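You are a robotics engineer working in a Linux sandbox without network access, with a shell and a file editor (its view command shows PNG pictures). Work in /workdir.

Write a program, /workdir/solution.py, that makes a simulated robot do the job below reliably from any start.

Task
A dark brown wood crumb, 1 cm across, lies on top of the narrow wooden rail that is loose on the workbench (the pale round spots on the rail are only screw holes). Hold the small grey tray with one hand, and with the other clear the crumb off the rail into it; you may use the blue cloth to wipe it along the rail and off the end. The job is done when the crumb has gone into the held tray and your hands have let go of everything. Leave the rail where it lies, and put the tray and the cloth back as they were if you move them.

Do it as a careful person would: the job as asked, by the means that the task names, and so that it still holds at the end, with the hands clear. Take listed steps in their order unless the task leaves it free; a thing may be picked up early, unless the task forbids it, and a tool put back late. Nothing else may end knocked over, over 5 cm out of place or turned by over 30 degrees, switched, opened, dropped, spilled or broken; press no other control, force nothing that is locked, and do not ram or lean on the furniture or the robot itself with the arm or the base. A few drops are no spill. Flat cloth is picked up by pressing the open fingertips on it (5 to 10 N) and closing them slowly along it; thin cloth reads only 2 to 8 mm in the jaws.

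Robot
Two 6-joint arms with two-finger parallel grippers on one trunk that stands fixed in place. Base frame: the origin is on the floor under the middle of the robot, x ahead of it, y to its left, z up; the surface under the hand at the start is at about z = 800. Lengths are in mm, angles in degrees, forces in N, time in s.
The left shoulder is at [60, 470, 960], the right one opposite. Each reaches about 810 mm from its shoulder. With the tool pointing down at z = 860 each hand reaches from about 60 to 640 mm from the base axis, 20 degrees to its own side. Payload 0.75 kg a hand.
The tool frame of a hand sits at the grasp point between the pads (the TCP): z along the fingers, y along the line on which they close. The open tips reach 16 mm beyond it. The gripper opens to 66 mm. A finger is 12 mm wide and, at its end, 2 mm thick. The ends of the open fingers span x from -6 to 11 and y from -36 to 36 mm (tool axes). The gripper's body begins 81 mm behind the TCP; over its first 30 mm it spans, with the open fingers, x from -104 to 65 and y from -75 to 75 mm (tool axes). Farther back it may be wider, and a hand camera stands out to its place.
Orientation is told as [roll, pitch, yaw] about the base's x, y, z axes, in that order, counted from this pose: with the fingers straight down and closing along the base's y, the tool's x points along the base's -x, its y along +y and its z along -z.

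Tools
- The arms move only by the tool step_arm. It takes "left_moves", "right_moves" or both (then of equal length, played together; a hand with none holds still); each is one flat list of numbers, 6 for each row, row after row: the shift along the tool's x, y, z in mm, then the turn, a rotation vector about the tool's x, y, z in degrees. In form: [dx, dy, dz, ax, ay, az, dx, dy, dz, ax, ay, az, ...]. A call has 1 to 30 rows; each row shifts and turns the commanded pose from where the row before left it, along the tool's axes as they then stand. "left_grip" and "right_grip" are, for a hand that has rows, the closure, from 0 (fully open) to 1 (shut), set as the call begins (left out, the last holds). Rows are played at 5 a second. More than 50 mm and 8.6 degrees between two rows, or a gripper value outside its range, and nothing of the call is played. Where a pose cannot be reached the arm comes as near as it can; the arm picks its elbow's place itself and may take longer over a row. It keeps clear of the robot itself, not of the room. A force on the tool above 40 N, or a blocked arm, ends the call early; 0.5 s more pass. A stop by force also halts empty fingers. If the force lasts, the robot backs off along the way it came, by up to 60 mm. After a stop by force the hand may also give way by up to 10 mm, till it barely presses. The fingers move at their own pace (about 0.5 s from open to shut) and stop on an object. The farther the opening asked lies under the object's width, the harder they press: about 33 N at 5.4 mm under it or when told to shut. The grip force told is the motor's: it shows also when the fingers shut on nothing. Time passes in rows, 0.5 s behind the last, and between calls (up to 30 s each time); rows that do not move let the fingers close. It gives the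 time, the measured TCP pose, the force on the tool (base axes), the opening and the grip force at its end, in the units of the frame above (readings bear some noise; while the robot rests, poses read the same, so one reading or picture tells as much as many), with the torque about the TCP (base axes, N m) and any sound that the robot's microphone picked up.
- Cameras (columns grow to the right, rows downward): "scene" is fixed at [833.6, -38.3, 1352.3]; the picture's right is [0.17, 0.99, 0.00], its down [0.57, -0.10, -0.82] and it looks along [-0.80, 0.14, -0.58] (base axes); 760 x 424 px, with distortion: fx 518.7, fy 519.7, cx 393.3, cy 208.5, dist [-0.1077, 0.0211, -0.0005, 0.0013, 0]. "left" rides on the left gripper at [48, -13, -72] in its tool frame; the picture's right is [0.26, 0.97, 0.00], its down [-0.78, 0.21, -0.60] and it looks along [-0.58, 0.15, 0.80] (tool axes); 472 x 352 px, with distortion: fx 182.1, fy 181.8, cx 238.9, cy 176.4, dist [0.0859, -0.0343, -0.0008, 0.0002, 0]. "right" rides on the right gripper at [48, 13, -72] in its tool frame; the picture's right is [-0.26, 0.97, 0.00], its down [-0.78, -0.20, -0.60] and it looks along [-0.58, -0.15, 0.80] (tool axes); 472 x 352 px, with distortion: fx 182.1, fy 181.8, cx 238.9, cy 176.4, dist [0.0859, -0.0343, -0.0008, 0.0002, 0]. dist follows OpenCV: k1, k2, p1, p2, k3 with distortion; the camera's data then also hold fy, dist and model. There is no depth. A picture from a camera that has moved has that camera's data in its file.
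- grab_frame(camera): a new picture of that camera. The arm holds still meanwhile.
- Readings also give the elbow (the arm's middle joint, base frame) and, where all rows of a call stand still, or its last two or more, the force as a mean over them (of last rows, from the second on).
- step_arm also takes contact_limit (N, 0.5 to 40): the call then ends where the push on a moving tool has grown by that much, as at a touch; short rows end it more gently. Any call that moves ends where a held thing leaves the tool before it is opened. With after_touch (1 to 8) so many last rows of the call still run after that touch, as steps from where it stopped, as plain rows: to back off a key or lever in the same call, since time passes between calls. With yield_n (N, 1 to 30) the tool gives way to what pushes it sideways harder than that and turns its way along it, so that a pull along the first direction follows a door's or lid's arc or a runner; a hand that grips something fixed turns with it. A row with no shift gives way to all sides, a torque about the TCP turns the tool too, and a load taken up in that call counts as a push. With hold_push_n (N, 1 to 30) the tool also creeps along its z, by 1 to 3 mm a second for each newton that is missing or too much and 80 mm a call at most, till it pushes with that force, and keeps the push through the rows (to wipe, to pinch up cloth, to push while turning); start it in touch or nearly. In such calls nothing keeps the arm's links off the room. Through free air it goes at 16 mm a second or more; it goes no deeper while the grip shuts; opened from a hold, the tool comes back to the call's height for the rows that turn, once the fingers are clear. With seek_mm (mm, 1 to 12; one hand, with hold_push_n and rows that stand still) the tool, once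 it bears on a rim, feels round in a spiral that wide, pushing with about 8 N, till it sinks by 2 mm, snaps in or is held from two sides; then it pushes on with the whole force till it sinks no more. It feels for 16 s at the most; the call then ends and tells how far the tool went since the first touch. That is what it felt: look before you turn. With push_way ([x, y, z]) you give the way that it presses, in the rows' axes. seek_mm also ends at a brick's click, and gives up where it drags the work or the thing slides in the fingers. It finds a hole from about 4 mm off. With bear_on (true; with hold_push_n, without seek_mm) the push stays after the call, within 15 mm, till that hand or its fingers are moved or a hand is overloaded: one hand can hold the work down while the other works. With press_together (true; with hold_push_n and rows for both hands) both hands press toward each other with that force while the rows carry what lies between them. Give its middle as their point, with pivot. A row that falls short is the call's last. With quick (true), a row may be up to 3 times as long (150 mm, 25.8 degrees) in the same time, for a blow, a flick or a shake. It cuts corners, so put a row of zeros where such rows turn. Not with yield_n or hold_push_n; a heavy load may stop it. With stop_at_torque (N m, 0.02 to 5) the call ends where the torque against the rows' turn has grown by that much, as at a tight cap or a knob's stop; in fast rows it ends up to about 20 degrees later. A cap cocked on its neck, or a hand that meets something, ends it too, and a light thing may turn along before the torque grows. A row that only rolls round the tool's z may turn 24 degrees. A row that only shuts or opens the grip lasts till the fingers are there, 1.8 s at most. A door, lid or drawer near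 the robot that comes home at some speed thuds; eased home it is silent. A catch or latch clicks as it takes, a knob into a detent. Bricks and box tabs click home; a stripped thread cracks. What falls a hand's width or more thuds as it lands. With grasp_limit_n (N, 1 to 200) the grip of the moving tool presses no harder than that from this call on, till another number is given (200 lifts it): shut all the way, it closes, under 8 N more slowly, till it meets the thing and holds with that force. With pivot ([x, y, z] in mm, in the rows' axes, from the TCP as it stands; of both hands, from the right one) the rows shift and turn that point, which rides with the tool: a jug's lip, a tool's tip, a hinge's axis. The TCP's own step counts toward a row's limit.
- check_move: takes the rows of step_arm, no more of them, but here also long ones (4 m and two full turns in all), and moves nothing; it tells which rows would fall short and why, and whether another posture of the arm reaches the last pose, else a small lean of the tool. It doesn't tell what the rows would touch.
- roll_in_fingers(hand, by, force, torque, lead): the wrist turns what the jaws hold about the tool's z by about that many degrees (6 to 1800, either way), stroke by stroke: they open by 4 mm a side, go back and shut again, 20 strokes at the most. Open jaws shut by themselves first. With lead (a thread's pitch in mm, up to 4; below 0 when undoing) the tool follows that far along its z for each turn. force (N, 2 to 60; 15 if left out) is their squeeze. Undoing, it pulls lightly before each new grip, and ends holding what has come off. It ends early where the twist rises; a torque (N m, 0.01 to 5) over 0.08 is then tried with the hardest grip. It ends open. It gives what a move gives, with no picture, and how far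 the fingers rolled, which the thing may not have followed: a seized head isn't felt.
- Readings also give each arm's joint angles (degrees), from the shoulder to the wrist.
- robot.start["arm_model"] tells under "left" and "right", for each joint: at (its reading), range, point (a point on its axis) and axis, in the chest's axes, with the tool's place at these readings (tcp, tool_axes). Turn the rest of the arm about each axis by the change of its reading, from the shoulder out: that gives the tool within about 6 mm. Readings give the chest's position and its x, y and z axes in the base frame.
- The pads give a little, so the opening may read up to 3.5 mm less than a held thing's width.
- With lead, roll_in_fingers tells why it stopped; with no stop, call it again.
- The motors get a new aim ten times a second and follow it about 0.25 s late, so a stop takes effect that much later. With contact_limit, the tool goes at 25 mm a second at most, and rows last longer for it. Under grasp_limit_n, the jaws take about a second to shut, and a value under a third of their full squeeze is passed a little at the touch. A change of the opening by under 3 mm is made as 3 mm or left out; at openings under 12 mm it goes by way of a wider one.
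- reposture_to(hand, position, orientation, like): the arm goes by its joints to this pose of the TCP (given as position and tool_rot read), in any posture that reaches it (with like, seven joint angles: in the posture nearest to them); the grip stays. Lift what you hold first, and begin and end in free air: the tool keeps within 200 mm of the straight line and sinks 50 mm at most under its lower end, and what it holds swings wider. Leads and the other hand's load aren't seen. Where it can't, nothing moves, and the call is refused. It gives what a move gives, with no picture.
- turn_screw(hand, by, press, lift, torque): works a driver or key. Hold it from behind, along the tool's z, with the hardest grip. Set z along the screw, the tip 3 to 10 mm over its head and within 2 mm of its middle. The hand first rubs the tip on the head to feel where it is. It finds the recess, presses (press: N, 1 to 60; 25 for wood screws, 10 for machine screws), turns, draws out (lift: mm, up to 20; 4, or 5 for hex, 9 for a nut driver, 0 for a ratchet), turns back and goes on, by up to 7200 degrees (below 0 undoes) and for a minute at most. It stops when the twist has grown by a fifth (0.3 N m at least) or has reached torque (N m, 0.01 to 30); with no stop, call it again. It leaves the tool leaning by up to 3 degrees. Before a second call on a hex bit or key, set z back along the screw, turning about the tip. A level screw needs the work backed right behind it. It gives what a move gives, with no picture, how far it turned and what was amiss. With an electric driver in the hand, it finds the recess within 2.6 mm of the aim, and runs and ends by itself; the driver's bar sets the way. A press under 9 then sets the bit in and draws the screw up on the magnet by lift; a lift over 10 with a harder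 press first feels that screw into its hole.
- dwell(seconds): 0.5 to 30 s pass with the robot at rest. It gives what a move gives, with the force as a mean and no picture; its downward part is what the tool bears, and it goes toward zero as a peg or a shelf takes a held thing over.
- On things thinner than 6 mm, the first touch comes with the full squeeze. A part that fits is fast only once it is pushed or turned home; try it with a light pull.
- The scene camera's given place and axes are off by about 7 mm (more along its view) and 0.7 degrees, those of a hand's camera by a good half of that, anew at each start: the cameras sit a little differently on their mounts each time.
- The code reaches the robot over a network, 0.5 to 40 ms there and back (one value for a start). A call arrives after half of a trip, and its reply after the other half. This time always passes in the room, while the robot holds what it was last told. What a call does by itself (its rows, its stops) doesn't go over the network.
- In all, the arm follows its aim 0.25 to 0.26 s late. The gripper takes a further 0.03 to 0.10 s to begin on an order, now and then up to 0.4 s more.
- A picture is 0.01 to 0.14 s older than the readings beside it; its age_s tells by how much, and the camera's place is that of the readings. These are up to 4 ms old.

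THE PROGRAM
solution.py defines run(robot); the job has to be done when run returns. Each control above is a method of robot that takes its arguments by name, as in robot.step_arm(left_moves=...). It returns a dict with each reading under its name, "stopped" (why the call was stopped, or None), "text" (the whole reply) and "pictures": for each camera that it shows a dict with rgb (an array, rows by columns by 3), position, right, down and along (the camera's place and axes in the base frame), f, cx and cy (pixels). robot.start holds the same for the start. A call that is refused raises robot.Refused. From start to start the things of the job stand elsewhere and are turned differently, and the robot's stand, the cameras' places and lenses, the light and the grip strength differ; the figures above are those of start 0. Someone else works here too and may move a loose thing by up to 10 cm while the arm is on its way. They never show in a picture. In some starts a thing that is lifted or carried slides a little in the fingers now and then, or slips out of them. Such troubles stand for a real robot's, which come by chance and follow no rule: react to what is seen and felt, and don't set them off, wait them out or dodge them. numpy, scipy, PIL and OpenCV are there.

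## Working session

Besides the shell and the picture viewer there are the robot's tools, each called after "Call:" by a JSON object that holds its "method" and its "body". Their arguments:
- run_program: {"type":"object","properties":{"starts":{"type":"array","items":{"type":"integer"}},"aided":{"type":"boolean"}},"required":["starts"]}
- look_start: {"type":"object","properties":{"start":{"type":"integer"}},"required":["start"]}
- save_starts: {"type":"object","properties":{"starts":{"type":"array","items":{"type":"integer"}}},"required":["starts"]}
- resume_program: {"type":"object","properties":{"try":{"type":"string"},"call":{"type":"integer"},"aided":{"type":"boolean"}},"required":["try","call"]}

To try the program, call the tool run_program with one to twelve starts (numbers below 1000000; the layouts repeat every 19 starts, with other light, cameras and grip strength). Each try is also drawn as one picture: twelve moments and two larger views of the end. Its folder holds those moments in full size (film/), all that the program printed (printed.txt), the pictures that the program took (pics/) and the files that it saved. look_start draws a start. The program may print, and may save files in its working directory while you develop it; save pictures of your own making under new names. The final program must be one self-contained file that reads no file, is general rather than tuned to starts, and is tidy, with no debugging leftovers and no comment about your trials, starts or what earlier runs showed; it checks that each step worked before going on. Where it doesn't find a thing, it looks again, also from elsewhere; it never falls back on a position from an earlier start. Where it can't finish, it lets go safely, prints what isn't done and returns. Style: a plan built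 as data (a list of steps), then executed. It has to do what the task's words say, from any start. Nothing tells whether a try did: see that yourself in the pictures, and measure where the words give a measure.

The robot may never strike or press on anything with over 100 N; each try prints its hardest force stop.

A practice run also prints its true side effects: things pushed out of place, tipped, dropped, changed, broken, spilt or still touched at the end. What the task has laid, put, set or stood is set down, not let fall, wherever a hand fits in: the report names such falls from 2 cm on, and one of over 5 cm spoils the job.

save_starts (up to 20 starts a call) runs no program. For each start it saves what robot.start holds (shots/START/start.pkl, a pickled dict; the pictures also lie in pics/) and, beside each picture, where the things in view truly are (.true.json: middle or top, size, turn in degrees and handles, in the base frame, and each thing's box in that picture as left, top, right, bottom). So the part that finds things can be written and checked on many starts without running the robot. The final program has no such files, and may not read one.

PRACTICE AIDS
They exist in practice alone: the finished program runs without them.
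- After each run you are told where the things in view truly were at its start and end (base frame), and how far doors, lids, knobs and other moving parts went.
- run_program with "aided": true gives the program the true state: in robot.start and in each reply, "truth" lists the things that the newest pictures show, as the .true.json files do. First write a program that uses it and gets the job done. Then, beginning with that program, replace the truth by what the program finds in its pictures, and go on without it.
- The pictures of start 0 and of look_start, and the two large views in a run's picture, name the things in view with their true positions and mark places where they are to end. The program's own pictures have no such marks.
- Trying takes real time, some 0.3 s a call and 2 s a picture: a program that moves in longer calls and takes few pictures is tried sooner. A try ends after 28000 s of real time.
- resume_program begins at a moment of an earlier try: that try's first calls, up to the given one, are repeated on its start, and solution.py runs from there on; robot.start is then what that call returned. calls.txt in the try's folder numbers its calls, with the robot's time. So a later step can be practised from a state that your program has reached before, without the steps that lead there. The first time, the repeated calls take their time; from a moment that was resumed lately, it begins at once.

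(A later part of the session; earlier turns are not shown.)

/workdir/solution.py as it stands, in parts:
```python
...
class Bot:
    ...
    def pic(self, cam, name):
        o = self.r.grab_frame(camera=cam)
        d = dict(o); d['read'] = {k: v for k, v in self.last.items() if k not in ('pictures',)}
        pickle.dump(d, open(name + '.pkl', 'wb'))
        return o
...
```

Call:
{"method": "run_program", "body": {"starts": [0,3,9]}}

```text
start 0: the program ran to its end; ended at 71 s after 61 calls; force stops 0; side effects: none; picture: runs/003_start0/film.png
truly, at the start (base frame, mm): screw tray middle [367.0, 100.0, 816.0], turned -166.0 degrees; bung chip middle [420.0, -30.0, 840.0], turned 90.0 degrees; aft toe rail middle [420.0, -300.0, 819.0], turned 90.0 degrees; microfibre cloth middle [449.0, 401.0, 803.0], its own corners [[636.0, 256.0, 804.0], [593.0, 577.0, 803.0], [273.0, 540.0, 804.0], [315.0, 220.0, 803.0]], 100% lying open; flat pry bar middle [625.0, -131.0, 812.0], turned 90.0 degrees; battery pack middle [530.0, -390.0, 822.0], turned 180.0 degrees; toe rail screw middle [688.0, 293.0, 807.0], turned 90.0 degrees
truly, at the end (base frame, mm): screw tray middle [367.0, 100.0, 816.0], turned -166.0 degrees; bung chip middle [420.0, -30.0, 840.0], turned 90.0 degrees; aft toe rail middle [420.0, -300.0, 819.0], turned 90.0 degrees; microfibre cloth middle [449.0, 401.0, 803.0], its own corners [[636.0, 256.0, 804.0], [593.0, 577.0, 803.0], [273.0, 540.0, 804.0], [315.0, 220.0, 803.0]], 100% lying open; toe rail screw middle [688.0, 293.0, 807.0], turned 90.0 degrees; long screwdriver middle [745.0, 19.0, 813.0], turned -92.0 degrees; sanding block middle [755.0, 310.0, 815.0], turned 92.0 degrees
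.03 -0.04  0.03  0.04 -0.   -0.04]
J   0.0 left q [ 36.75  10.67 102.7   34.94  58.27 111.19] lag [ 0.18 -1.17  0.35  0.22  0.06  0.13] model [ 0.05 -0.03  0.1  -0.06 -0.13 -0.01]
J  -0.5 left q [ 36.58  10.69 102.6   34.32  58.03 111.21] lag [-0.16 -0.69 -0.05  0.33 -0.21 -0.38] model [-0.02 -0.01 -0.   -0.08  0.03  0.11]
J  -0.5 left q [ 35.89  10.68 102.61  34.41  57.62 110.52] lag [ 0.03 -0.18 -0.57 -0.26 -0.3  -0.2 ] model [-0.01 -0.02  0.01  0.11  0.02 -0.08]
J  -0.5 left q [ 35.54  10.66 102.14  33.71  56.96 109.88] lag [-0.12  0.33 -0.6  -0.05 -0.13 -0.05] model [ 0.04 -0.04  0.04 -0.09  0.06  0.08]
J  -0.5 left q [ 34.99  10.83 101.5   33.1   56.58 109.53] lag [-0.07  0.66 -0.45  0.06 -0.25 -0.21] model [-0.01  0.03 -0.1  -0.1  -0.02  0.03]
J  -0.5 left q [ 34.43  11.31 100.94  32.89  56.3  109.12] lag [-0.01  0.68 -0.4  -0.23 -0.48 -0.3 ] model [ 0.03  0.01 -0.06 -0.01  0.    0.02]
J  -0.5 left q [ 33.97  11.83 100.55  32.33  55.52 108.56] lag [-0.05  0.67 -0.51 -0.18 -0.19 -0.24] model [-0.03  0.03  0.05  0.03 -0.08 -0.04]
J  -3.0 left q [ 30.86  14.88  97.58  29.43  52.57 105.26] lag [ 0.06  0.62 -0.53 -0.27 -0.24  0.06] model [-0.04 -0.02 -0.02  0.13  0.07 -0.14]
J  -1.0 left q [ 30.05  15.77  96.56  28.16  51.72 104.69] lag [-0.12  0.72 -0.51 -0.   -0.4  -0.37] model [ 0.05 -0.03 -0.04 -0.04  0.02 -0.01]
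J   0.0 left q [ 30.03  15.77  96.55  28.13  51.64 104.7 ] lag [-0.11  0.73 -0.51  0.03 -0.32 -0.38] model [ 0.03 -0.03  0.05  0.03 -0.06  0.  ]
J   1.0 left q [ 30.66  15.79  96.67  29.18  52.14 105.13] lag [ 0.26 -0.3   0.37 -0.03  0.19  0.19] model [ 0.06 -0.01 -0.03 -0.02 -0.06 -0.07]
J   1.0 left q [ 31.69  15.77  97.41  29.63  53.47 106.18] lag [ 0.23 -1.27  0.63  0.53 -0.15  0.15] model [-0.01  0.07  0.01  0.03  0.07 -0.02]
J   1.0 left q [ 32.58  14.96  98.71  30.98  54.16 106.92] lag [ 0.34 -1.46  0.33  0.18  0.17  0.4 ] model [-0.02  0.06 -0.09 -0.02  0.06  0.02]
J   1.0 left q [ 33.63  13.81  99.87  32.11  54.9  108.03] lag [ 0.29 -1.32  0.18  0.05  0.43  0.3 ] model [ 0.03  0.01 -0.03  0.01 -0.    0.03]
J   0.2 left q [ 33.97  13.5  100.13  32.15  55.   108.59] lag [ 0.15 -1.21  0.12  0.21  0.52 -0.06] model [-0.03  0.    0.03  0.05 -0.1  -0.01]
J   0.2 left q [ 34.13  13.4  100.21  32.45  55.43 108.64] lag [ 0.19 -1.31  0.24  0.1   0.3   0.08] model [ 0.03  0.    0.01 -0.05 -0.07  0.04]
J dwell left q [ 34.13  13.27 100.38  32.65  55.5  108.59] lag [ 0.19 -1.18  0.07 -0.09  0.22  0.14] model [ 0.03 -0.03 -0.02  0.05  0.   -0.01]

start 3: the program ran to its end; ended at 71 s after 61 calls; force stops 0; side effects: none; picture: runs/003_start3/film.png
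truly, at the start (base frame, mm): screw tray middle [345.0, 69.0, 816.0], turned 6.0 degrees; bung chip middle [470.0, -30.0, 840.0], turned 90.0 degrees; aft toe rail middle [470.0, -300.0, 819.0], turned 90.0 degrees; microfibre cloth middle [499.0, 401.0, 803.0], its own corners [[686.0, 256.0, 804.0], [643.0, 577.0, 803.0], [323.0, 540.0, 804.0], [365.0, 220.0, 803.0]], 100% lying open; spare pack release button middle [523.0, -390.0, 825.0], slid to -0.0 (shut 0.0, open 4.0); flat pry bar middle [675.0, -131.0, 812.0], turned 90.0 degrees; battery pack middle [580.0, -390.0, 822.0], turned 180.0 degrees; toe rail screw middle [738.0, 293.0, 807.0], turned 90.0 degrees; toe rail screw middle [738.0, 62.0, 807.0], turned 90.0 degrees
truly, at the end (base frame, mm): screw tray middle [345.0, 69.0, 816.0], turned 6.0 degrees; bung chip middle [470.0, -30.0, 840.0], turned 90.0 degrees; aft toe rail middle [470.0, -300.0, 819.0], turned 90.0 degrees; spare pack release button middle [523.0, -390.0, 825.0], slid to -0.0 (shut 0.0, open 4.0); microfibre cloth middle [499.0, 401.0, 803.0], its own corners [[686.0, 256.0, 804.0], [643.0, 577.0, 803.0], [323.0, 540.0, 804.0], [365.0, 220.0, 803.0]], 100% lying open; battery pack middle [580.0, -390.0, 822.0], turned 180.0 degrees; toe rail screw middle [738.0, 62.0, 807.0], turned 90.0 degrees; toe rail screw middle [738.0, 293.0, 807.0], turned 90.0 degrees; flat pry bar middle [675.0, -131.0, 812.0], turned 90.0 degrees; long screwdriver middle [795.0, 19.0, 813.0], turned -92.0 degrees; battery charger middle [610.0, -535.0, 824.0], turned 90.0 degrees
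truly, parts that move: spare pack release button slides from 0 (shut) to 4 (open) mm: -0 at the start, -0 to -0 on the way, -0 at the end
.06  0.08  0.05  0.04  0.05 -0.16]
J   0.0 left q [ 36.57  10.74 102.89  34.94  58.02 110.66] lag [ 0.32 -1.26  0.16  0.22  0.32  0.64] model [-0.03 -0.06  0.09  0.04 -0.08 -0.14]
J  -0.5 left q [ 36.58  10.75 102.89  34.5   58.1  111.05] lag [-0.18 -0.76 -0.33  0.16 -0.27 -0.24] model [-0.02  0.05  0.09 -0.    0.   -0.05]
J  -0.5 left q [ 36.07  10.75 102.71  34.21  57.48 110.57] lag [-0.18 -0.26 -0.65 -0.05 -0.14 -0.27] model [-0.03  0.05  0.01  0.01 -0.02 -0.13]
J  -0.5 left q [ 35.55  10.71 101.99  33.68  57.35 109.97] lag [-0.16  0.28 -0.43 -0.02 -0.52 -0.17] model [-0.05  0.01 -0.01 -0.02  0.05  0.07]
J  -0.5 left q [ 35.09  10.71 101.58  33.08  56.87 109.66] lag [-0.19  0.77 -0.52  0.08 -0.54 -0.35] model [-0.01  0.01  0.08 -0.02 -0.03 -0.04]
J  -0.5 left q [ 34.59  11.36 100.79  32.58  56.45 109.06] lag [-0.19  0.63 -0.23  0.08 -0.62 -0.26] model [-0.01  0.06 -0.11 -0.02  0.05 -0.04]
J  -0.5 left q [ 34.11  11.73 100.61  32.17  55.52 108.63] lag [-0.21  0.76 -0.55 -0.01 -0.18 -0.32] model [ 0.01  0.03  0.01 -0.03  0.02  0.03]
J  -3.0 left q [ 31.11  14.63  97.55  29.41  53.08 105.43] lag [-0.21  0.86 -0.49 -0.25 -0.75 -0.12] model [ 0.01  0.03 -0.05 -0.09 -0.02  0.03]
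J  -1.0 left q [ 30.16  15.8   96.46  28.4   51.77 104.52] lag [-0.26  0.68 -0.41 -0.24 -0.43 -0.22] model [-0.04  0.    0.06 -0.   -0.03  0.02]
J   0.0 left q [ 30.12  15.85  96.36  28.36  51.74 104.53] lag [-0.22  0.64 -0.3  -0.2  -0.41 -0.23] model [ 0.02 -0.05  0.06 -0.04 -0.06  0.03]
J   1.0 left q [ 30.88  15.93  96.8   29.01  51.91 105.24] lag [ 0.02 -0.44  0.26  0.15  0.42  0.07] model [-0.02  0.03 -0.    0.01  0.01 -0.06]
J   1.0 left q [ 31.71  15.89  97.62  30.05  53.32 105.99] lag [ 0.19 -1.4   0.44  0.11  0.02  0.32] model [ 0.01 -0.01  0.02 -0.05  0.02 -0.01]
J   1.0 left q [ 32.72  14.84  98.7   30.94  54.3  107.3 ] lag [ 0.17 -1.36  0.36  0.22  0.04  0.  ] model [-0.08  0.04  0.    0.04 -0.   -0.1 ]
J   1.0 left q [ 33.71  13.9   99.56  32.03  55.15 107.9 ] lag [ 0.19 -1.41  0.5   0.13  0.19  0.4 ] model [ 0.01 -0.    0.06 -0.07  0.05  0.  ]
J   0.2 left q [ 34.14  13.64  99.79  32.12  55.29 108.67] lag [-0.04 -1.35  0.47  0.24  0.25 -0.16] model [-0.06  0.04 -0.01  0.12 -0.01 -0.03]
J   0.2 left q [ 34.36  13.5   99.97  32.25  55.74 109.12] lag [-0.06 -1.41  0.49  0.31 -0.01 -0.41] model [ 0.06 -0.   -0.03  0.05 -0.06  0.02]
J dwell left q [ 34.38  13.39 100.03  32.27  55.86 109.15] lag [-0.09 -1.3   0.43  0.29 -0.13 -0.45] model [-0.02 -0.01  0.03 -0.03  0.06  0.05]

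start 9: the program ran to its end; ended at 72 s after 61 calls; force stops 0; side effects: none; picture: runs/003_start9/film.png
truly, at the start (base frame, mm): screw tray middle [364.0, 63.0, 816.0], turned -53.0 degrees; bung chip middle [470.0, -80.0, 840.0], turned 90.0 degrees; aft toe rail middle [470.0, -350.0, 819.0], turned 90.0 degrees; microfibre cloth middle [499.0, 351.0, 803.0], its own corners [[686.0, 206.0, 804.0], [643.0, 527.0, 803.0], [323.0, 490.0, 804.0], [365.0, 170.0, 803.0]], 100% lying open
truly, at the end (base frame, mm): screw tray middle [364.0, 63.0, 816.0], turned -53.0 degrees; bung chip middle [470.0, -80.0, 840.0], turned 90.0 degrees; aft toe rail middle [470.0, -350.0, 819.0], turned 90.0 degrees; microfibre cloth middle [499.0, 351.0, 803.0], its own corners [[686.0, 206.0, 804.0], [643.0, 527.0, 803.0], [323.0, 490.0, 804.0], [365.0, 170.0, 803.0]], 100% lying open; flat pry bar middle [675.0, -181.0, 812.0], turned 90.0 degrees; long screwdriver middle [795.0, -31.0, 813.0], turned -92.0 degrees
.05 -0.07  0.01  0.04 -0.06 -0.02]
J   0.0 left q [ 36.59  10.84 102.64  35.19  58.68 110.96] lag [ 0.32 -1.37  0.39 -0.05 -0.31  0.39] model [-0.01 -0.06  0.04 -0.01 -0.02 -0.04]
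J  -0.5 left q [ 36.27  10.87 102.6   34.94  58.63 110.68] lag [ 0.14 -0.89 -0.06 -0.3  -0.76  0.17] model [-0.03 -0.03 -0.    0.04  0.03  0.08]
J  -0.5 left q [ 36.17  10.83 102.23  34.26  57.97 110.72] lag [-0.26 -0.35 -0.19 -0.12 -0.6  -0.37] model [ 0.07 -0.07  0.03 -0.04 -0.03  0.12]
J  -0.5 left q [ 35.47  10.86 101.85  34.01  57.51 109.87] lag [-0.06  0.11 -0.32 -0.37 -0.64 -0.02] model [-0.03 -0.04  0.05  0.01  0.01 -0.03]
J  -0.5 left q [ 35.05  10.92 101.56  33.43  56.76 109.51] lag [-0.14  0.56 -0.53 -0.29 -0.4  -0.16] model [-0.05  0.02 -0.04  0.03  0.06 -0.09]
J  -0.5 left q [ 34.59  11.34 100.8   33.    56.55 108.82] lag [-0.18  0.63 -0.26 -0.36 -0.68  0.02] model [-0.01  0.04 -0.   -0.    0.05  0.02]
J  -0.5 left q [ 34.05  11.7  100.43  32.62  55.75 108.32] lag [-0.14  0.77 -0.39 -0.48 -0.38  0.03] model [ 0.05  0.   -0.07 -0.08  0.05  0.02]
J  -3.0 left q [ 30.99  14.83  97.23  29.64  53.24 105.33] lag [-0.08  0.65 -0.2  -0.5  -0.87  0.01] model [-0.01  0.03 -0.07 -0.06  0.04  0.13]
J  -1.0 left q [ 29.98  15.81  96.4   28.52  51.89 104.49] lag [-0.07  0.67 -0.36 -0.38 -0.52 -0.15] model [-0.02  0.01 -0.    0.02 -0.01 -0.01]
J   0.0 left q [ 29.95  15.85  96.35  28.53  51.91 104.46] lag [-0.04  0.62 -0.32 -0.39 -0.54 -0.12] model [-0.05 -0.05  0.05  0.03  0.01 -0.04]
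J   1.0 left q [ 30.48  15.83  96.63  29.63  52.36 104.91] lag [ 0.43 -0.36  0.4  -0.49  0.01  0.44] model [-0.02 -0.07  0.13  0.03 -0.04  0.01]
J   1.0 left q [ 31.36  15.82  97.78  30.63  53.3  105.31] lag [ 0.55 -1.35  0.25 -0.49  0.07  1.03] model [ 0.06  0.02 -0.02 -0.07 -0.    0.01]
J   1.0 left q [ 32.42  15.22  98.51  31.23  54.41 106.87] lag [ 0.5  -1.74  0.52 -0.09 -0.04  0.47] model [ 0.02  0.02  0.01  0.03  0.01 -0.03]
J   1.0 left q [ 33.44  14.07  99.92  32.49  55.09 107.34] lag [ 0.47 -1.59  0.12 -0.35  0.28  1.  ] model [ 0.04 -0.03  0.12 -0.01 -0.11 -0.06]
J   0.2 left q [ 33.69  14.01  99.81  32.42  55.73 108.03] lag [ 0.43 -1.73  0.42 -0.08 -0.17  0.52] model [-0.01  0.01 -0.09 -0.08  0.13  0.03]
J   0.2 left q [ 33.93  13.64 100.23  33.03  55.77 108.28] lag [ 0.38 -1.57  0.21 -0.49 -0.    0.47] model [ 0.03 -0.06  0.03 -0.07 -0.03  0.08]
J dwell left q [ 33.89  13.49 100.35  33.21  55.92 108.23] lag [ 0.42 -1.42  0.08 -0.66 -0.16  0.51] model [-0.01 -0.01 -0.05  0.01  0.12  0.03]
```

```bash
cd /workdir; cat > /tmp/t.py <<'E'
import re, numpy as np
np.set_printoptions(suppress=True, linewidth=200, precision=2)
for s in (0,3,9):
    L=[l for l in open(f'runs/003_start{s}/printed.txt') if l.startswith('J')]
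    A=np.array([[float(x) for x in re.findall(r'lag \[(.*?)\]',l)[0].split()] for l in L]).reshape(3,20,6)
    Q=np.array([[float(x) for x in re.findall(r'q \[(.*?)\]',l)[0].split()] for l in L]).reshape(3,20,6)
    for k in range(3):
        a=A[k][[1,2,15,16,17,18]]; b=A[k][[8,9,10,11]]
        print(s,k,'q',Q[k,0].round(0),'+',a.mean(0),'-',b.mean(0),'sd',a.std(0),b.std(0))
E
python3 /tmp/t.py; grep ^J runs/003_start3/printed.txt | head -20 | cut -c1-130
```

```text
0 0 q [  56.   31.   70.  -17.   71. -119.] + [ 0.16 -1.92  0.58  0.24  0.08  0.01] - [-0.2   0.68 -0.5  -0.14 -0.42 -0.18] sd [0.07 0.08 0.1  0.12 0.12 0.11] [0.03 0.15 0.22 0.12 0.14 0.16]
0 1 q [  39.    0.  102.    0.   78. -141.] + [ 0.33 -1.01  0.4  -0.02  0.28  0.29] - [ 0.04  1.   -0.76 -0.41 -0.26 -0.01] sd [0.09 0.09 0.08 0.09 0.09 0.1 ] [0.04 0.07 0.1  0.1  0.08 0.1 ]
0 2 q [ 33.  13.  99.  31.  55. 107.] + [ 0.23 -1.28  0.25  0.2   0.27  0.15] - [-0.03  0.67 -0.49 -0.17 -0.33 -0.21] sd [0.07 0.1  0.1  0.12 0.17 0.15] [0.07 0.04 0.05 0.1  0.12 0.16]
3 0 q [  56.   31.   70.  -17.   71. -119.] + [ 0.08 -1.89  0.49  0.23  0.04 -0.04] - [-0.09  0.59 -0.12 -0.39 -0.64 -0.32] sd [0.08 0.18 0.33 0.21 0.31 0.1 ] [0.05 0.05 0.14 0.13 0.16 0.1 ]
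3 1 q [  39.    0.  102.    0.   78. -141.] + [ 0.33 -1.06  0.28 -0.18  0.41  0.33] - [ 0.16  0.91 -0.5  -0.54 -0.28  0.13] sd [0.16 0.12 0.12 0.12 0.19 0.29] [0.02 0.1  0.07 0.09 0.16 0.12]
3 2 q [ 33.  15.  98.  31.  55. 107.] + [ 0.17 -1.39  0.42  0.24  0.17  0.15] - [-0.22  0.73 -0.42 -0.1  -0.49 -0.23] sd [0.18 0.03 0.07 0.06 0.11 0.37] [0.03 0.09 0.12 0.14 0.21 0.07]
9 0 q [  56.   30.   70.  -18.   71. -118.] + [ 0.2  -1.64  0.39  0.07  0.1   0.09] - [-0.06  0.55 -0.21 -0.42 -0.24 -0.15] sd [0.06 0.06 0.17 0.11 0.23 0.18] [0.08 0.14 0.14 0.09 0.17 0.19]
9 1 q [  39.   -0.  103.    0.   77. -141.] + [ 0.52 -0.87  0.17 -0.32  0.32  0.57] - [ 0.12  0.96 -0.78 -0.78 -0.09  0.12] sd [0.18 0.15 0.17 0.11 0.2  0.23] [0.11 0.14 0.19 0.1  0.2  0.2 ]
9 2 q [ 33.  13.  99.  31.  55. 107.] + [ 0.4  -1.56  0.34 -0.21  0.01  0.54] - [-0.12  0.68 -0.3  -0.43 -0.61 -0.02] sd [0.08 0.15 0.16 0.17 0.21 0.21] [0.04 0.05 0.08 0.06 0.18 0.07]
J arrive right q [  56.4    30.56   69.72  -17.29   71.33 -118.74] lag [ 0.08 -2.02  0.86 -0.38 -0.95 -0.39] model [ 0.   -0.04 -0
J   3.0 right q [  59.46   27.23   73.49  -15.18   73.01 -116.03] lag [ 0.02 -1.69  0.1   0.52  0.37 -0.1 ] model [-0.04  0.03 -0.
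J   1.0 right q [  60.51   26.21   74.5   -14.09   73.94 -114.98] lag [-0.02 -1.67  0.08  0.43  0.44 -0.15] model [ 0.01  0.01  0.
J   0.0 right q [  60.52   26.21   74.44  -13.86   74.23 -114.95] lag [-0.04 -1.68  0.14  0.2   0.15 -0.18] model [ 0.02  0.01 -0.
J  -0.5 right q [  60.11   26.19   74.44  -13.93   73.93 -115.24] lag [-0.12 -1.15 -0.35 -0.23 -0.04 -0.38] model [ 0.01 -0.01 -0.
J  -0.5 right q [  59.72   26.19   74.14  -14.63   73.54 -115.85] lag [-0.24 -0.66 -0.55 -0.03 -0.16 -0.28] model [ 0.02 -0.01 -0.
J  -0.5 right q [  59.11   26.25   72.99  -14.94   73.54 -116.32] lag [-0.12 -0.21  0.1  -0.22 -0.66 -0.3 ] model [ 0.01  0.15 -0.
J  -0.5 right q [  58.59   26.11   73.09  -15.66   72.72 -117.  ] lag [-0.1   0.43 -0.5   0.   -0.33 -0.13] model [-0.01  0.01  0.
J  -0.5 right q [  58.08   26.37   72.41  -15.92   72.34 -117.22] lag [-0.1   0.67 -0.33 -0.24 -0.46 -0.4 ] model [-0.02  0.07 -0.
J  -0.5 right q [  57.49   26.99   71.67  -16.33   71.93 -117.98] lag [ 0.    0.54 -0.09 -0.33 -0.54 -0.15] model [-0.01 -0.01 -0.
J  -3.0 right q [  54.63   29.98   68.53  -19.26   69.27 -120.77] lag [-0.14  0.55  0.05 -0.4  -0.89 -0.36] model [ 0.03  0.08 -0.
J  -1.0 right q [  53.6    30.93   67.7   -20.07   68.06 -121.75] lag [-0.11  0.6  -0.12 -0.59 -0.67 -0.38] model [-0.    0.03  0.
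J   0.0 right q [  53.59   31.04   67.49  -20.13   68.07 -121.87] lag [-0.1   0.49  0.1  -0.53 -0.68 -0.26] model [-0.01  0.04 -0.
J   1.0 right q [  54.34   31.04   67.94  -19.8    68.4  -121.24] lag [ 0.15 -0.5   0.64  0.14 -0.02  0.12] model [-0.06  0.04  0.
J   1.0 right q [  55.29   31.05   69.1   -18.82   69.47 -120.2 ] lag [ 0.2  -1.51  0.48  0.16 -0.09  0.07] model [-0.01  0.05 -0.
J   1.0 right q [  56.39   30.67   69.57  -17.64   70.73 -119.2 ] lag [ 0.1  -2.13  1.01 -0.02 -0.34  0.07] model [-0.01 -0.03 -0.
J   1.0 right q [  57.26   29.46   70.97  -16.8    71.18 -118.05] lag [ 0.23 -1.93  0.61  0.14  0.2  -0.08] model [-0.04 -0.04  0.
J   0.2 right q [  57.65   29.42   71.12  -16.76   71.85 -117.86] lag [ 0.04 -2.08  0.66  0.3  -0.26 -0.07] model [ 0.05  0.02  0.
J   0.2 right q [  57.77   28.95   71.47  -16.25   71.95 -117.85] lag [ 0.11 -1.81  0.51 -0.01 -0.16  0.12] model [-0.03  0.05 -0.
J dwell right q [  57.83   28.77   71.7   -16.25   71.89 -117.88] lag [ 0.06 -1.63  0.29 -0.01 -0.11  0.15] model [ 0.03  0.07 -0.
```

```bash
cd /workdir; cat > dev/p1_motion.py <<'E'
import cv2
import numpy as np
from scipy import ndimage
from scipy.optimize import least_squares
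from scipy.spatial.transform import Rotation

UP = np.array([0.0, 0.0, 1.0])
TIP = np.array([0.0, 0.0, 16.0])


def turn(vector):
    return Rotation.from_rotvec(vector, degrees=True).as_matrix()


def turn_of(matrix):
    return Rotation.from_matrix(matrix).as_rotvec(degrees=True)


def way(heading):
    return np.array([np.cos(np.radians(heading)), np.sin(np.radians(heading)), 0.0])


def leaning(heading, lean):
    """Tool axes that point down and `lean` degrees toward `heading`, the camera on the upper side."""
    s, c = np.sin(np.radians(lean)), np.cos(np.radians(lean))
    x, z = way(heading) * c + UP * s, way(heading) * s - UP * c
    return np.column_stack([x, np.cross(z, x), z])


class Chain:
    """Forward and inverse kinematics of one arm, for the point between the fingertips."""

    def __init__(self, model, chest):
        self.keep = [i for i, axis in enumerate(model["axis"]) if np.linalg.norm(axis) > 0.5]
        self.q0 = np.array(model["at"], float)[self.keep]
        self.range = np.array(model["range"], float)[self.keep]
        self.axes = np.array(model["axis"], float)[self.keep]
        self.axes /= np.linalg.norm(self.axes, axis=1)[:, None]
        self.points = np.array(model["point"], float)[self.keep] + chest
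        self.R0 = Rotation.from_matrix(np.array(model["tool_axes"], float).T).as_matrix()
        self.p0 = np.array(model["tcp"], float) + chest + self.R0 @ TIP

    def forward(self, q):
        R, t, axes, points = np.eye(3), np.zeros(3), [], []
        for axis, point, T in zip(self.axes, self.points, turn(self.axes * (q - self.q0)[:, None])):
            axes.append(R @ axis)
            points.append(R @ point + t)
            t, R = t + R @ (point - T @ point), R @ T
        p, axes = R @ self.p0 + t, np.array(axes)
        return p, R @ self.R0, np.vstack([np.radians(np.cross(axes, p - np.array(points))).T, axes.T])

    def inverse(self, p, R, seed):
        q = np.array(seed, float)
        for _ in range(50):
            p1, R1, J = self.forward(q)
            miss = np.r_[p - p1, turn_of(R @ R1.T)]
            if np.abs(miss).max() < 0.005:
                return q
            step = np.linalg.solve(J.T @ J + 1e-4 * np.eye(6), J.T @ miss)
            q += step * min(1.0, 15.0 / np.abs(step).max())
        return None


class Trouble(Exception):
    pass


class Arm:
    def __init__(self, robot, side):
        self.robot, self.side = robot, side
        self.chain = Chain(robot.start["arm_model"][side], np.array(robot.start["chest position"], float))
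        self.read(robot.start)
        self.aim = (self.p, self.R)
        self.offset = np.zeros(6)
        self.sense = np.zeros(6)
        self.closure = 0.0

    def read(self, reply):
        self.reply = reply
        side = self.side
        self.R = Rotation.from_euler("xyz", reply[side + "_tool_rot"], degrees=True).as_matrix() @ np.diag([-1.0, 1.0, -1.0])
        self.p = np.array(reply[side + "_position"], float) + self.R @ TIP
        self.width, self.squeeze = reply[side + "_gripper_width"], reply[side + "_gripper_force"]
        joints = np.array(reply[side + "_joint angles"], float)[self.chain.keep]
        q = self.chain.inverse(self.p, self.R, joints)
        self.q = joints if q is None else q

    def lead(self, q, sense):
        """How far each joint's command has to run ahead for it to move in this sense."""
        load = np.clip(q[1] / 30.0, -0.3, 1.6)
        middle = np.array([0.05, -0.1 - 0.5 * load, 0.0, 0.0, -0.1, 0.0])
        half = np.array([0.15, 0.95 + 0.25 * load, 0.4, 0.2, 0.25, 0.15])
        return middle + self.offset + half * sense

    def play(self, aims, **options):
        rows = []
        for p, R in aims:
            p0, R0 = self.aim
            shift, spin = (p - R @ TIP) - (p0 - R0 @ TIP), turn_of(R0.T @ R)
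            n = int(max(np.linalg.norm(shift) / 48.0, np.linalg.norm(spin) / 8.3)) + 1
            rows += [np.r_[(R0 @ turn(spin * i / n)).T @ shift / n, spin / n] for i in range(n)]
            self.aim = (p, R)
        for k in range(0, len(rows), 30):
            moves = [float(v) for row in rows[k:k + 30] for v in row]
            self.read(self.robot.step_arm(**{self.side + "_moves": moves}, **options))
            if self.reply["stopped"]:
                log('STOP', self.side, self.reply["stopped"])
                self.aim, self.offset = (self.p, self.R), np.zeros(6)
                return False
        return True

    def follow(self, path, learn=True):
        aims, before = [], self.q
        for q in path:
            step = q - before
            moving = np.abs(step) > 0.04
            self.sense = np.where(moving, np.sign(step), self.sense)
            before = np.where(moving, q, before)
            aims.append(self.chain.forward(q + self.lead(q, self.sense))[:2])
        done = self.play(aims)
        if done and learn:
            self.offset += 0.6 * np.clip(path[-1] - self.q, -1.0, 1.0)
        return done

    def line(self, p, R, pace):
        spin = turn_of(R @ self.R.T)
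        n = int(max(np.linalg.norm(p - self.p) / pace, np.linalg.norm(spin) / min(6.0, pace / 2.5)) * 1.25) + 1
        path, q = [], self.q
        for s in np.arange(1, n + 1) / n:
            s = 0.5 * s + 0.5 * s * s * (3 - 2 * s)
            q = self.chain.inverse(self.p + (p - self.p) * s, turn(spin * s) @ self.R, q)
            if q is None:
                raise Trouble("the %s hand does not reach %s" % (self.side, p.round()))
            path.append(q)
        return path

    def move(self, p, R, pace=25.0, within=None, learn=True):
        p = np.array(p, float)
        path = self.line(p, R, pace)
        done = self.follow(path, learn)
        errs = [(self.p - p).round(1)]
        for _ in range(5 if within else 0):
            if np.linalg.norm(self.p - p) < within:
                break
            done = self.follow([path[-1]])
            errs.append((self.p - p).round(1))
        log('move', self.side, p.round(1), 'err', *errs, 'rot', turn_of(self.R @ R.T).round(1), 'q', self.q.round(0), 'off', self.offset.round(1), 'F', self.reply[self.side + '_ft_force'])
        return done

    def swing(self, p, R, q_seed):
        goal = self.chain.inverse(np.array(p, float), R, q_seed)
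        n = int(max(np.abs(goal - self.q).max() / 5.0, np.linalg.norm(p - self.p) / 22.0)) + 1
        return self.follow([self.q + (goal - self.q) * s for s in np.arange(1, n + 1) / n])

    def grip(self, width, force=200.0):
        self.play([self.aim] * 2, **{self.side + "_grip": float(np.clip(1 - width / 66.0, 0, 1)), "grasp_limit_n": force})
        log('grip', self.side, width, '->', self.width, self.squeeze)
E
cat > dev/p0_debug.py <<'E'
import pickle
import numpy as np
np.set_printoptions(suppress=True, linewidth=220, precision=2)
def log(*a):
    with open('log.txt', 'a') as f: print(*a, file=f)
def snap(robot, arm, cam, name):
    o = robot.grab_frame(camera=cam)
    pickle.dump(dict(pic=o['pictures'][cam], truth=o.get('truth'), p=arm.p, R=arm.R, q=arm.q, width=arm.width), open(name + '.pkl', 'wb'))
    return o
E
cat dev/p0_debug.py dev/p1_motion.py - > solution.py <<'E'

def run(robot):
    T = {t['name']: t for t in robot.start['truth']}
    L, Rr = Arm(robot, 'left'), Arm(robot, 'right')
    rail = np.array(T['aft toe rail']['centre']); crumb = rail + [0, 270, 19]
    tray = T['screw tray']; c = np.array(tray['centre'])
    # left survey
    L.move([300, 250, 1080], leaning(180, 0))
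    Rr.move([330, -250, 1050], leaning(180, 0))
    for hd in (-130, -60, 0): Rr.move([330, -250, 1050], leaning(hd, 0))
    log('right q', Rr.q)
    Rr.move([380, -130, 1050], leaning(20, 20)); snap(robot, Rr, 'right', 'r_far')
    R = leaning(20, 20)
    Rr.move(crumb + [0, 0, 110], R); snap(robot, Rr, 'right', 'r_110')
    Rr.grip(24)
    for h in (50, 25, 12):
        Rr.move(crumb + [0, 0, h], R, pace=12, within=1.5); snap(robot, Rr, 'right', f'r_{h}')
    snap(robot, Rr, 'scene', 's_r')
    Rr.move(crumb + [0, 0, 110], R)
    Rr.move([330, -250, 1050], R)
    for hd in (-130, -60): L.move([330, 220, 1080], leaning(hd, 10))
    L.move([380, 160, 1060], leaning(-60, 25)); snap(robot, L, 'left', 'l_far')
    hd = (tray['yaw'] + 160) % 180 - 160
    if c[0] > 450 and hd < -125: hd += 180
    R = leaning(hd, 28)
    side = np.cross(UP, way(hd))
    g = c - way(hd) * 26 + side * 44; g[2] = 832
    log('hd', hd)
    L.move(g + [0, 0, 110], R); snap(robot, L, 'left', 'l_110')
    L.grip(34)
    for h in (60, 25):
        L.move(g + [0, 0, h], R, pace=12, within=1.5); snap(robot, L, 'left', f'l_{h}')
    snap(robot, L, 'scene', 's_l')
E
cat > /tmp/t.py <<'E'
import sys; sys.path.insert(0,'dev')
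exec(open('dev/p0_debug.py').read()); exec(open('dev/p1_motion.py').read())
def ray(pic,u):
    K=np.array([[pic['f'],0,pic['cx']],[0,pic['fy'],pic['cy']],[0,0,1]])
    x=cv2.undistortPoints(np.array([[u]],float),K,np.array(pic['dist'],float))[0,0]
    d=x[0]*pic['right']+x[1]*pic['down']+pic['along']; return d/np.linalg.norm(d)
P=[pickle.load(open(f'shots/{s}/start.pkl','rb'))['pictures']['scene'] for s in (1,2)]
for a,b in [((53,186),(33,227)),((721,230),(636,142)),((65,213),(45,254)),((716,257),(634,167))]:
    A=0;B=0
    for p,u in zip(P,(a,b)):
        d=ray(p,u); M=np.eye(3)-np.outer(d,d); A=A+M; B=B+M@p['position']
    print(np.linalg.solve(A,B))
d=pickle.load(open('shots/0/start.pkl','rb'))
class Rb: start=d
for side,seq in (('right',[(180,0),(-130,0),(-60,0),(0,0)]),('right',[(180,0),(130,0),(60,0),(0,0)]),('left',[(180,0),(-130,0),(-60,0),(0,0)])):
    a=Arm(Rb,side); q=a.q
    for hd,l in seq:
        q=a.chain.inverse(np.array([330,250*(1 if side=='left' else -1),1050.]),leaning(hd,l),q); print(side,hd,q)
E
python3 /tmp/t.py
```

```text
[ 191.64 -587.16  840.91]
[118.04 652.97 786.9 ]
[ 192.86 -590.54  777.28]
[107.75 680.3  707.28]
right 180 [39.14 -2.15 91.47  0.03 90.72 39.1 ]
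right -130 [ 39.15  -2.15  91.47  -0.    90.72 -10.89]
right -60 [ 39.15  -2.16  91.47  -0.04  90.69 -80.89]
right 0 [  39.15   -2.16   91.48   -0.02   90.65 -140.89]
right 180 [39.14 -2.15 91.47  0.03 90.72 39.1 ]
right 130 [39.14 -2.16 91.47  0.05 90.68 89.1 ]
right 60 [ 39.15  -2.16  91.48   0.02  90.64 159.1 ]
right 0 [ 39.15  -2.16  91.48  -0.02  90.65 219.11]
left 180 [39.18 -2.11 91.41  0.03 90.74 39.13]
left -130 [39.17 -2.13 91.43  0.05 90.7  89.12]
left -60 [ 39.17  -2.15  91.46   0.02  90.65 159.12]
left 0 [ 39.19  -2.16  91.47  -0.03  90.66 219.14]
```

```bash
cd /workdir
cat dev/p0_debug.py dev/p1_motion.py - > solution.py <<'E'

def run(robot):
    T = {t['name']: t for t in robot.start['truth']}
    L, Rr = Arm(robot, 'left'), Arm(robot, 'right')
    rail = np.array(T['aft toe rail']['centre']); crumb = rail + [0, 270, 19]
    tray = T['screw tray']; c = np.array(tray['centre'])
    L.move([320, 300, 1060], leaning(-120, 10))
    Rr.move([330, -220, 1030], leaning(-80, 0))
    R = leaning(10, 20)
    Rr.move([380, -130, 1030], R); snap(robot, Rr, 'right', 'r_far')
    Rr.move(crumb + [-10, 0, 100], R); snap(robot, Rr, 'right', 'r_100')
    Rr.grip(24)
    for h in (45, 15):
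        Rr.move(crumb + [0, 0, h], R, pace=12, within=1.5); snap(robot, Rr, 'right', f'r_{h}')
    snap(robot, Rr, 'scene', 's_r')
    Rr.move(crumb + [-20, 0, 110], R)
    Rr.move([330, -250, 1030], R)
    k = int(np.ceil((tray['yaw'] + 45) / 90)); hd = tray['yaw'] - 90 * k
    long = k % 2 == 0
    R = leaning(hd, 28)
    side = np.cross(UP, way(hd))
    g = c - way(hd) * (26 if long else 6) + side * (44 if long else 64); g[2] = 832
    log('hd', hd, long)
    L.move([400, 230, 1060], leaning(-90, 35)); snap(robot, L, 'left', 'l_far')
    L.move(g - side * 30 - way(hd) * 30 + [0, 0, 110], R); snap(robot, L, 'left', 'l_110')
    L.grip(34)
    for h in (60, 20):
        L.move(g + [0, 0, h], R, pace=12, within=1.5); snap(robot, L, 'left', f'l_{h}')
    snap(robot, L, 'scene', 's_l')
E
```

```text
(no output)
```

Call:
{"method": "run_program", "body": {"starts": [3,4,6,9], "aided": true}}

```text
start 3: the program ran to its end; ended at 39 s after 32 calls; force stops 0; side effects: none; picture: runs/004_start3/film.png
truly, at the start (base frame, mm): screw tray middle [345.0, 69.0, 816.0], turned 6.0 degrees; bung chip middle [470.0, -30.0, 840.0], turned 90.0 degrees; aft toe rail middle [470.0, -300.0, 819.0], turned 90.0 degrees; microfibre cloth middle [499.0, 401.0, 803.0], its own corners [[686.0, 256.0, 804.0], [643.0, 577.0, 803.0], [323.0, 540.0, 804.0], [365.0, 220.0, 803.0]], 100% lying open; spare pack release button middle [523.0, -390.0, 825.0], slid to -0.0 (shut 0.0, open 4.0); flat pry bar middle [675.0, -131.0, 812.0], turned 90.0 degrees; battery pack middle [580.0, -390.0, 822.0], turned 180.0 degrees; toe rail screw middle [738.0, 293.0, 807.0], turned 90.0 degrees; toe rail screw middle [738.0, 62.0, 807.0], turned 90.0 degrees
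truly, at the end (base frame, mm): screw tray middle [345.0, 69.0, 816.0], turned 6.0 degrees; bung chip middle [470.0, -30.0, 840.0], turned 90.0 degrees; aft toe rail middle [470.0, -300.0, 819.0], turned 90.0 degrees; spare pack release button middle [523.0, -390.0, 825.0], slid to -0.0 (shut 0.0, open 4.0); microfibre cloth middle [499.0, 401.0, 803.0], its own corners [[686.0, 256.0, 804.0], [643.0, 577.0, 803.0], [323.0, 540.0, 804.0], [365.0, 220.0, 803.0]], 100% lying open; toe rail screw middle [738.0, 62.0, 807.0], turned 90.0 degrees; flat pry bar middle [675.0, -131.0, 812.0], turned 90.0 degrees; battery pack middle [580.0, -390.0, 822.0], turned 180.0 degrees; toe rail screw middle [738.0, 293.0, 807.0], turned 90.0 degrees; long screwdriver middle [795.0, 19.0, 813.0], turned -92.0 degrees
truly, parts that move: spare pack release button slides from 0 (shut) to 4 (open) mm: -0 at the start, -0 to -0 on the way, -0 at the end

start 4: the program ran to its end; ended at 43 s after 38 calls; force stops 0; side effects: none; picture: runs/004_start4/film.png
truly, at the start (base frame, mm): screw tray middle [286.0, 102.0, 816.0], turned 39.0 degrees; bung chip middle [420.0, -30.0, 840.0], turned 90.0 degrees; aft toe rail middle [420.0, -300.0, 819.0], turned 90.0 degrees; flat pry bar middle [625.0, -131.0, 812.0], turned 90.0 degrees; spare pack release button middle [473.0, -390.0, 825.0], slid to -0.0 (shut 0.0, open 4.0); microfibre cloth middle [449.0, 401.0, 803.0], its own corners [[636.0, 256.0, 804.0], [593.0, 577.0, 803.0], [272.0, 540.0, 804.0], [315.0, 220.0, 803.0]], 100% lying open; toe rail screw middle [688.0, 62.0, 807.0], turned 90.0 degrees; battery pack middle [530.0, -390.0, 822.0], turned -180.0 degrees
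truly, at the end (base frame, mm): screw tray middle [286.0, 102.0, 816.0], turned 39.0 degrees; bung chip middle [420.0, -30.0, 840.0], turned 90.0 degrees; aft toe rail middle [420.0, -300.0, 819.0], turned 90.0 degrees; microfibre cloth middle [449.0, 401.0, 803.0], its own corners [[636.0, 256.0, 804.0], [593.0, 577.0, 803.0], [272.0, 540.0, 804.0], [315.0, 220.0, 803.0]], 100% lying open; spare pack release button middle [473.0, -390.0, 825.0], slid to -0.0 (shut 0.0, open 4.0); battery pack middle [530.0, -390.0, 822.0], turned -180.0 degrees; toe rail screw middle [688.0, 62.0, 807.0], turned 90.0 degrees; toe rail screw middle [688.0, 293.0, 807.0], turned 90.0 degrees; flat pry bar middle [625.0, -131.0, 812.0], turned 90.0 degrees; battery charger middle [560.0, -535.0, 824.0], turned 90.0 degrees; long screwdriver middle [745.0, 19.0, 813.0], turned -92.0 degrees; forward toe rail middle [688.0, -352.0, 819.0], turned 90.0 degrees
truly, parts that move: spare pack release button slides from 0 (shut) to 4 (open) mm: -0 at the start, -0 to -0 on the way, -0 at the end

start 6: the program ran to its end; ended at 39 s after 31 calls; force stops 0; side effects: none; picture: runs/004_start6/film.png
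truly, at the start (base frame, mm): screw tray middle [567.0, 106.0, 816.0], turned -83.0 degrees; bung chip middle [470.0, -30.0, 840.0], turned 90.0 degrees; aft toe rail middle [470.0, -300.0, 819.0], turned 90.0 degrees; microfibre cloth middle [499.0, 401.0, 803.0], its own corners [[686.0, 256.0, 804.0], [643.0, 577.0, 803.0], [323.0, 540.0, 804.0], [365.0, 220.0, 803.0]], 100% lying open; flat pry bar middle [675.0, -131.0, 812.0], turned 90.0 degrees; spare pack release button middle [523.0, -390.0, 825.0], slid to -0.0 (shut 0.0, open 4.0); battery pack middle [580.0, -390.0, 822.0], turned 180.0 degrees
truly, at the end (base frame, mm): screw tray middle [567.0, 106.0, 816.0], turned -83.0 degrees; bung chip middle [470.0, -30.0, 840.0], turned 90.0 degrees; aft toe rail middle [470.0, -300.0, 819.0], turned 90.0 degrees; flat pry bar middle [675.0, -131.0, 812.0], turned 90.0 degrees; microfibre cloth middle [499.0, 401.0, 803.0], its own corners [[686.0, 256.0, 804.0], [643.0, 577.0, 803.0], [323.0, 540.0, 804.0], [365.0, 220.0, 803.0]], 100% lying open; spare pack release button middle [523.0, -390.0, 825.0], slid to -0.0 (shut 0.0, open 4.0); battery pack middle [580.0, -390.0, 822.0], turned 180.0 degrees
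truly, parts that move: spare pack release button slides from 0 (shut) to 4 (open) mm: -0 at the start, -0 to -0 on the way, -0 at the end

start 9: the program ran to its end; ended at 34 s after 26 calls; force stops 0; side effects: none; picture: runs/004_start9/film.png
truly, at the start (base frame, mm): screw tray middle [364.0, 63.0, 816.0], turned -53.0 degrees; bung chip middle [470.0, -80.0, 840.0], turned 90.0 degrees; aft toe rail middle [470.0, -350.0, 819.0], turned 90.0 degrees; microfibre cloth middle [499.0, 351.0, 803.0], its own corners [[686.0, 206.0, 804.0], [643.0, 527.0, 803.0], [323.0, 490.0, 804.0], [365.0, 170.0, 803.0]], 100% lying open
truly, at the end (base frame, mm): screw tray middle [364.0, 63.0, 816.0], turned -53.0 degrees; bung chip middle [478.0, -144.0, 840.0], turned -3.0 degrees; microfibre cloth middle [499.0, 351.0, 803.0], its own corners [[686.0, 206.0, 804.0], [643.0, 527.0, 803.0], [323.0, 490.0, 804.0], [365.0, 170.0, 803.0]], 100% lying open; aft toe rail middle [470.0, -350.0, 819.0], turned 90.0 degrees; battery pack middle [580.0, -440.0, 822.0], turned 180.0 degrees
truly, parts that move: spare pack release button slides from 0 (shut) to 4 (open) mm: -0 at the start, -0 to -0 on the way, -0 at the end
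```

```bash
cd /workdir; cat runs/004_start4/log.txt runs/004_start9/log.txt | cut -c1-250; cat > dev/mp.py <<'E'
import sys, pickle, cv2, numpy as np
out, cols, sc = sys.argv[1], int(sys.argv[2]), float(sys.argv[3])
ims=[]
for f in sys.argv[4:]:
    im=pickle.load(open(f,'rb'))['pic']['rgb']
    im=cv2.resize(im,None,fx=sc,fy=sc,interpolation=cv2.INTER_AREA if sc<1 else cv2.INTER_CUBIC).copy()
    cv2.putText(im,'/'.join(f.split('/')[-2:])[:-4],(3,12),0,0.4,(255,255,0),1); ims.append(im)
h=max(i.shape[0] for i in ims); w=max(i.shape[1] for i in ims)
W=np.zeros((h*((len(ims)+cols-1)//cols),w*cols,3),np.uint8)
for k,i in enumerate(ims): W[h*(k//cols):h*(k//cols)+i.shape[0],w*(k%cols):w*(k%cols)+i.shape[1]]=i
cv2.imwrite(out,W[...,::-1])
E
python3 dev/mp.py /tmp/a.png 4 0.9 runs/004_start{9,4}/r_{far,100,45,15}.pkl runs/004_start{6,4}/l_{far,110,60,20}.pkl
```

```text
move left [ 320.  300. 1060.] err [ 0.4 -0.6 -1.3] rot [-0.2  0.2 -0.3] q [26. -9. 98. 10. 92. 86.] off [ 0.1 -0.1 -0.  -0.2  0.1  0.3] F [13.3, -7.5, 7.2]
move right [ 330. -220. 1030.] err [-0.3  0.4 -0.1] rot [ 0.5 -0.   0.1] q [ 43.   1.  91.   0.  87. -57.] off [ 0.1  0.1 -0.2 -0.2  0.3  0.1] F [13.6, 12.2, 6.3]
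move right [ 380. -130. 1030.] err [-0.6 -1.1  1.1] rot [-0.  -0.5 -0.2] q [  53.   10.   83.  -15.   73. -134.] off [-0.   0.4 -0.5  0.1  0.4 -0.2] F [-9.1, -13.1, -6.2]
move right [410. -30. 938.] err [-0.5 -1.4  2.2] rot [-0.1 -0.1 -0. ] q [  57.   32.   65.  -16.   69. -129.] off [-0.1  0.6 -0.6  0.2  0.3 -0.2] F [-12.7, -21.1, -4.9]
grip right 24 -> 24.1 0.1
move right [420. -30. 883.] err [0.6 1.1 2.1] [-0.7  0.9 -0.6] rot [ 0.2  0.2 -0.2] q [  56.   36.   69.  -16.   61. -128.] off [-0.1  0.5 -0.2  0.1  0.1 -0.3] F [15.0, 23.5, -1.1]
move right [420. -30. 853.] err [ 0.5 -0.9  1.6] [-1.5 -0.4 -1.4] [1.  1.1 2. ] [0.4 0.9 0.4] rot [ 0.1 -0.2  0.2] q [  56.   38.   72.  -17.   57. -126.] off [-0.1  0.7 -0.2 -0.   0.2 -0.2] F [13.8, 19.7, -2.7]
move right [400. -30. 948.] err [-1.4 -0.7 -5.3] rot [-0.4 -0.1 -0. ] q [  58.   31.   67.  -16.   70. -128.] off [-0.2  0.6 -0.7  0.2  0.5 -0.4] F [-0.6, -1.7, -9.7]
move right [ 330. -250. 1030.] err [-1.   1.   0.2] rot [ 0.2  0.1 -0.1] q [  47.  -13.  110.  -13.   68. -140.] off [-0.3  0.6 -0.7  0.1  0.5 -0.6] F [9.1, 11.6, 3.8]
hd -51.0 False
move left [ 400.  230. 1060.] err [ 0.1  0.3 -2.6] rot [ 0.3  0.5 -0. ] q [ 19.   0.  94.  34.  76. 103.] off [ 0.1 -0.4  0.  -0.1 -0.1  0.2] F [1.5, -1.3, 6.5]
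move left [289.8 151.4 942. ] err [8.8 6.6 8.9] rot [-1.1  0.  -3.3] q [ 52.  -8. 123.   3.  36. 175.] off [ 0.7  0.2  0.2 -0.7 -0.4  0.8] F [1.7, -0.9, 7.4]
grip left 34 -> 34.0 0.1
move left [332.  146.9 892. ] err [4.6 2.1 4.2] [4.3 0.7 3.2] [ 0.8 -0.8  1.1] [-2.8 -1.3 -0.8] [-5.3 -4.2 -0. ] [-5.3 -5.9  0.7] rot [-0.2 -0.4 -5.7] q [ 49.   3. 122.   7.  27. 167.] off [ 3.5  0.4  0.7 -4.3 -1.3  4.4] F [-7.5, 10.5, 1.0]
move left [332.  146.9 852. ] err [-7.2 -7.1  4.8] [-6.9 -6.3  2.3] [-6.2 -5.5  0.5] [-5.9 -4.1 -0.5] [-5.5 -6.3  0.8] [-5.1 -5.7  1.7] rot [ 0.1 -1.  -5.2] q [ 50.   8. 125.   7.  18. 167.] off [ 3.2  1.   0.5 -7.9 -1.4  8. ] F [-1.6, 2.4, -10.2]
move left [ 320.  300. 1060.] err [ 0.9 -1.6 -1.5] rot [-0.7  0.3 -0.2] q [26. -9. 98. 11. 92. 86.] off [ 0.2 -0.2 -0.1 -0.4  0.2  0.3] F [12.8, -6.0, 5.2]
move right [ 330. -220. 1030.] err [-0.6  0.2 -0.7] rot [ 0.6  0.2 -0.3] q [ 43.   1.  91.   1.  87. -57.] off [ 0.2  0.1 -0.2 -0.3  0.3 -0. ] F [11.9, 11.3, 5.9]
move right [ 380. -130. 1030.] err [ 0.8  0.3 -0.5] rot [-0.3 -0.3 -0. ] q [  53.   10.   82.  -15.   73. -135.] off [ 0.1  0.  -0.2 -0.1  0.2 -0.1] F [-7.4, -10.3, -2.3]
move right [460. -80. 938.] err [-2.2  1.   0.3] rot [0.1 0.2 0.1] q [  49.   30.   69.  -13.   66. -137.] off [-0.   0.1 -0.2 -0.2  0.1 -0.1] F [-12.7, -13.1, -1.9]
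grip right 24 -> 23.8 0.1
move right [470. -80. 883.] err [ 0.8 -0.4  0.6] rot [0.3 0.  0.2] q [  48.   34.   73.  -14.   58. -136.] off [ 0.1  0.2 -0.3 -0.4  0.3  0.2] F [0.6, 3.0, 6.7]
move right [470. -80. 853.] err [0.8 0.1 0.9] rot [-0.2 -0.   0. ] q [  48.   37.   74.  -15.   54. -134.] off [ 0.1  0.1 -0.  -0.3  0.1  0.2] F [2.0, 2.2, 5.7]
move right [450. -80. 948.] err [-0.2 -0.8  0.9] rot [ 0.2  0.  -0.1] q [  50.   28.   70.  -14.   66. -136.] off [ 0.1  0.2 -0.2 -0.4  0.1  0.2] F [0.8, -0.1, -8.6]
move right [ 330. -250. 1030.] err [1.1 0.3 0.3] rot [ 0.5 -0.   0.1] q [  46.  -14.  110.  -12.   67. -141.] off [ 0.4  0.3 -0.2 -0.7  0.4  0.5] F [7.6, 9.6, 2.3]
hd -53.0 True
move left [ 400.  230. 1060.] err [-0.8 -0.2 -1.4] rot [-0.1  0.3 -0.2] q [ 19.   0.  94.  34.  76. 103.] off [ 0.2 -0.2 -0.1 -0.6  0.1  0.5] F [-0.1, -0.3, 6.9]
move left [341.5 116.1 942. ] err [0.  0.8 1.4] rot [-0.4  0.  -0.8] q [ 51.   3. 111.   3.  38. 175.] off [ 0.5 -0.1 -0.3 -1.2  0.2  1.1] F [-7.3, 10.2, -0.8]
grip left 34 -> 34.0 0.1
move left [383.5 110.2 892. ] err [-2.2 -3.   2.2] [-1.3 -1.3  0.9] [-0.7 -0.5 -0.4] rot [0.1 0.1 0.1] q [ 47.  13. 108.   5.  31. 170.] off [-0.1  0.1 -0.2 -0.5  0.2  0.1] F [0.8, -1.9, 5.4]
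move left [383.5 110.2 852. ] err [ 0.6 -0.   0.3] rot [ 0.1 -0.1 -0. ] q [ 47.  18. 111.   7.  24. 168.] off [-0.1  0.1 -0.2 -0.2  0.2 -0.1] F [0.6, -1.5, 5.8]
```

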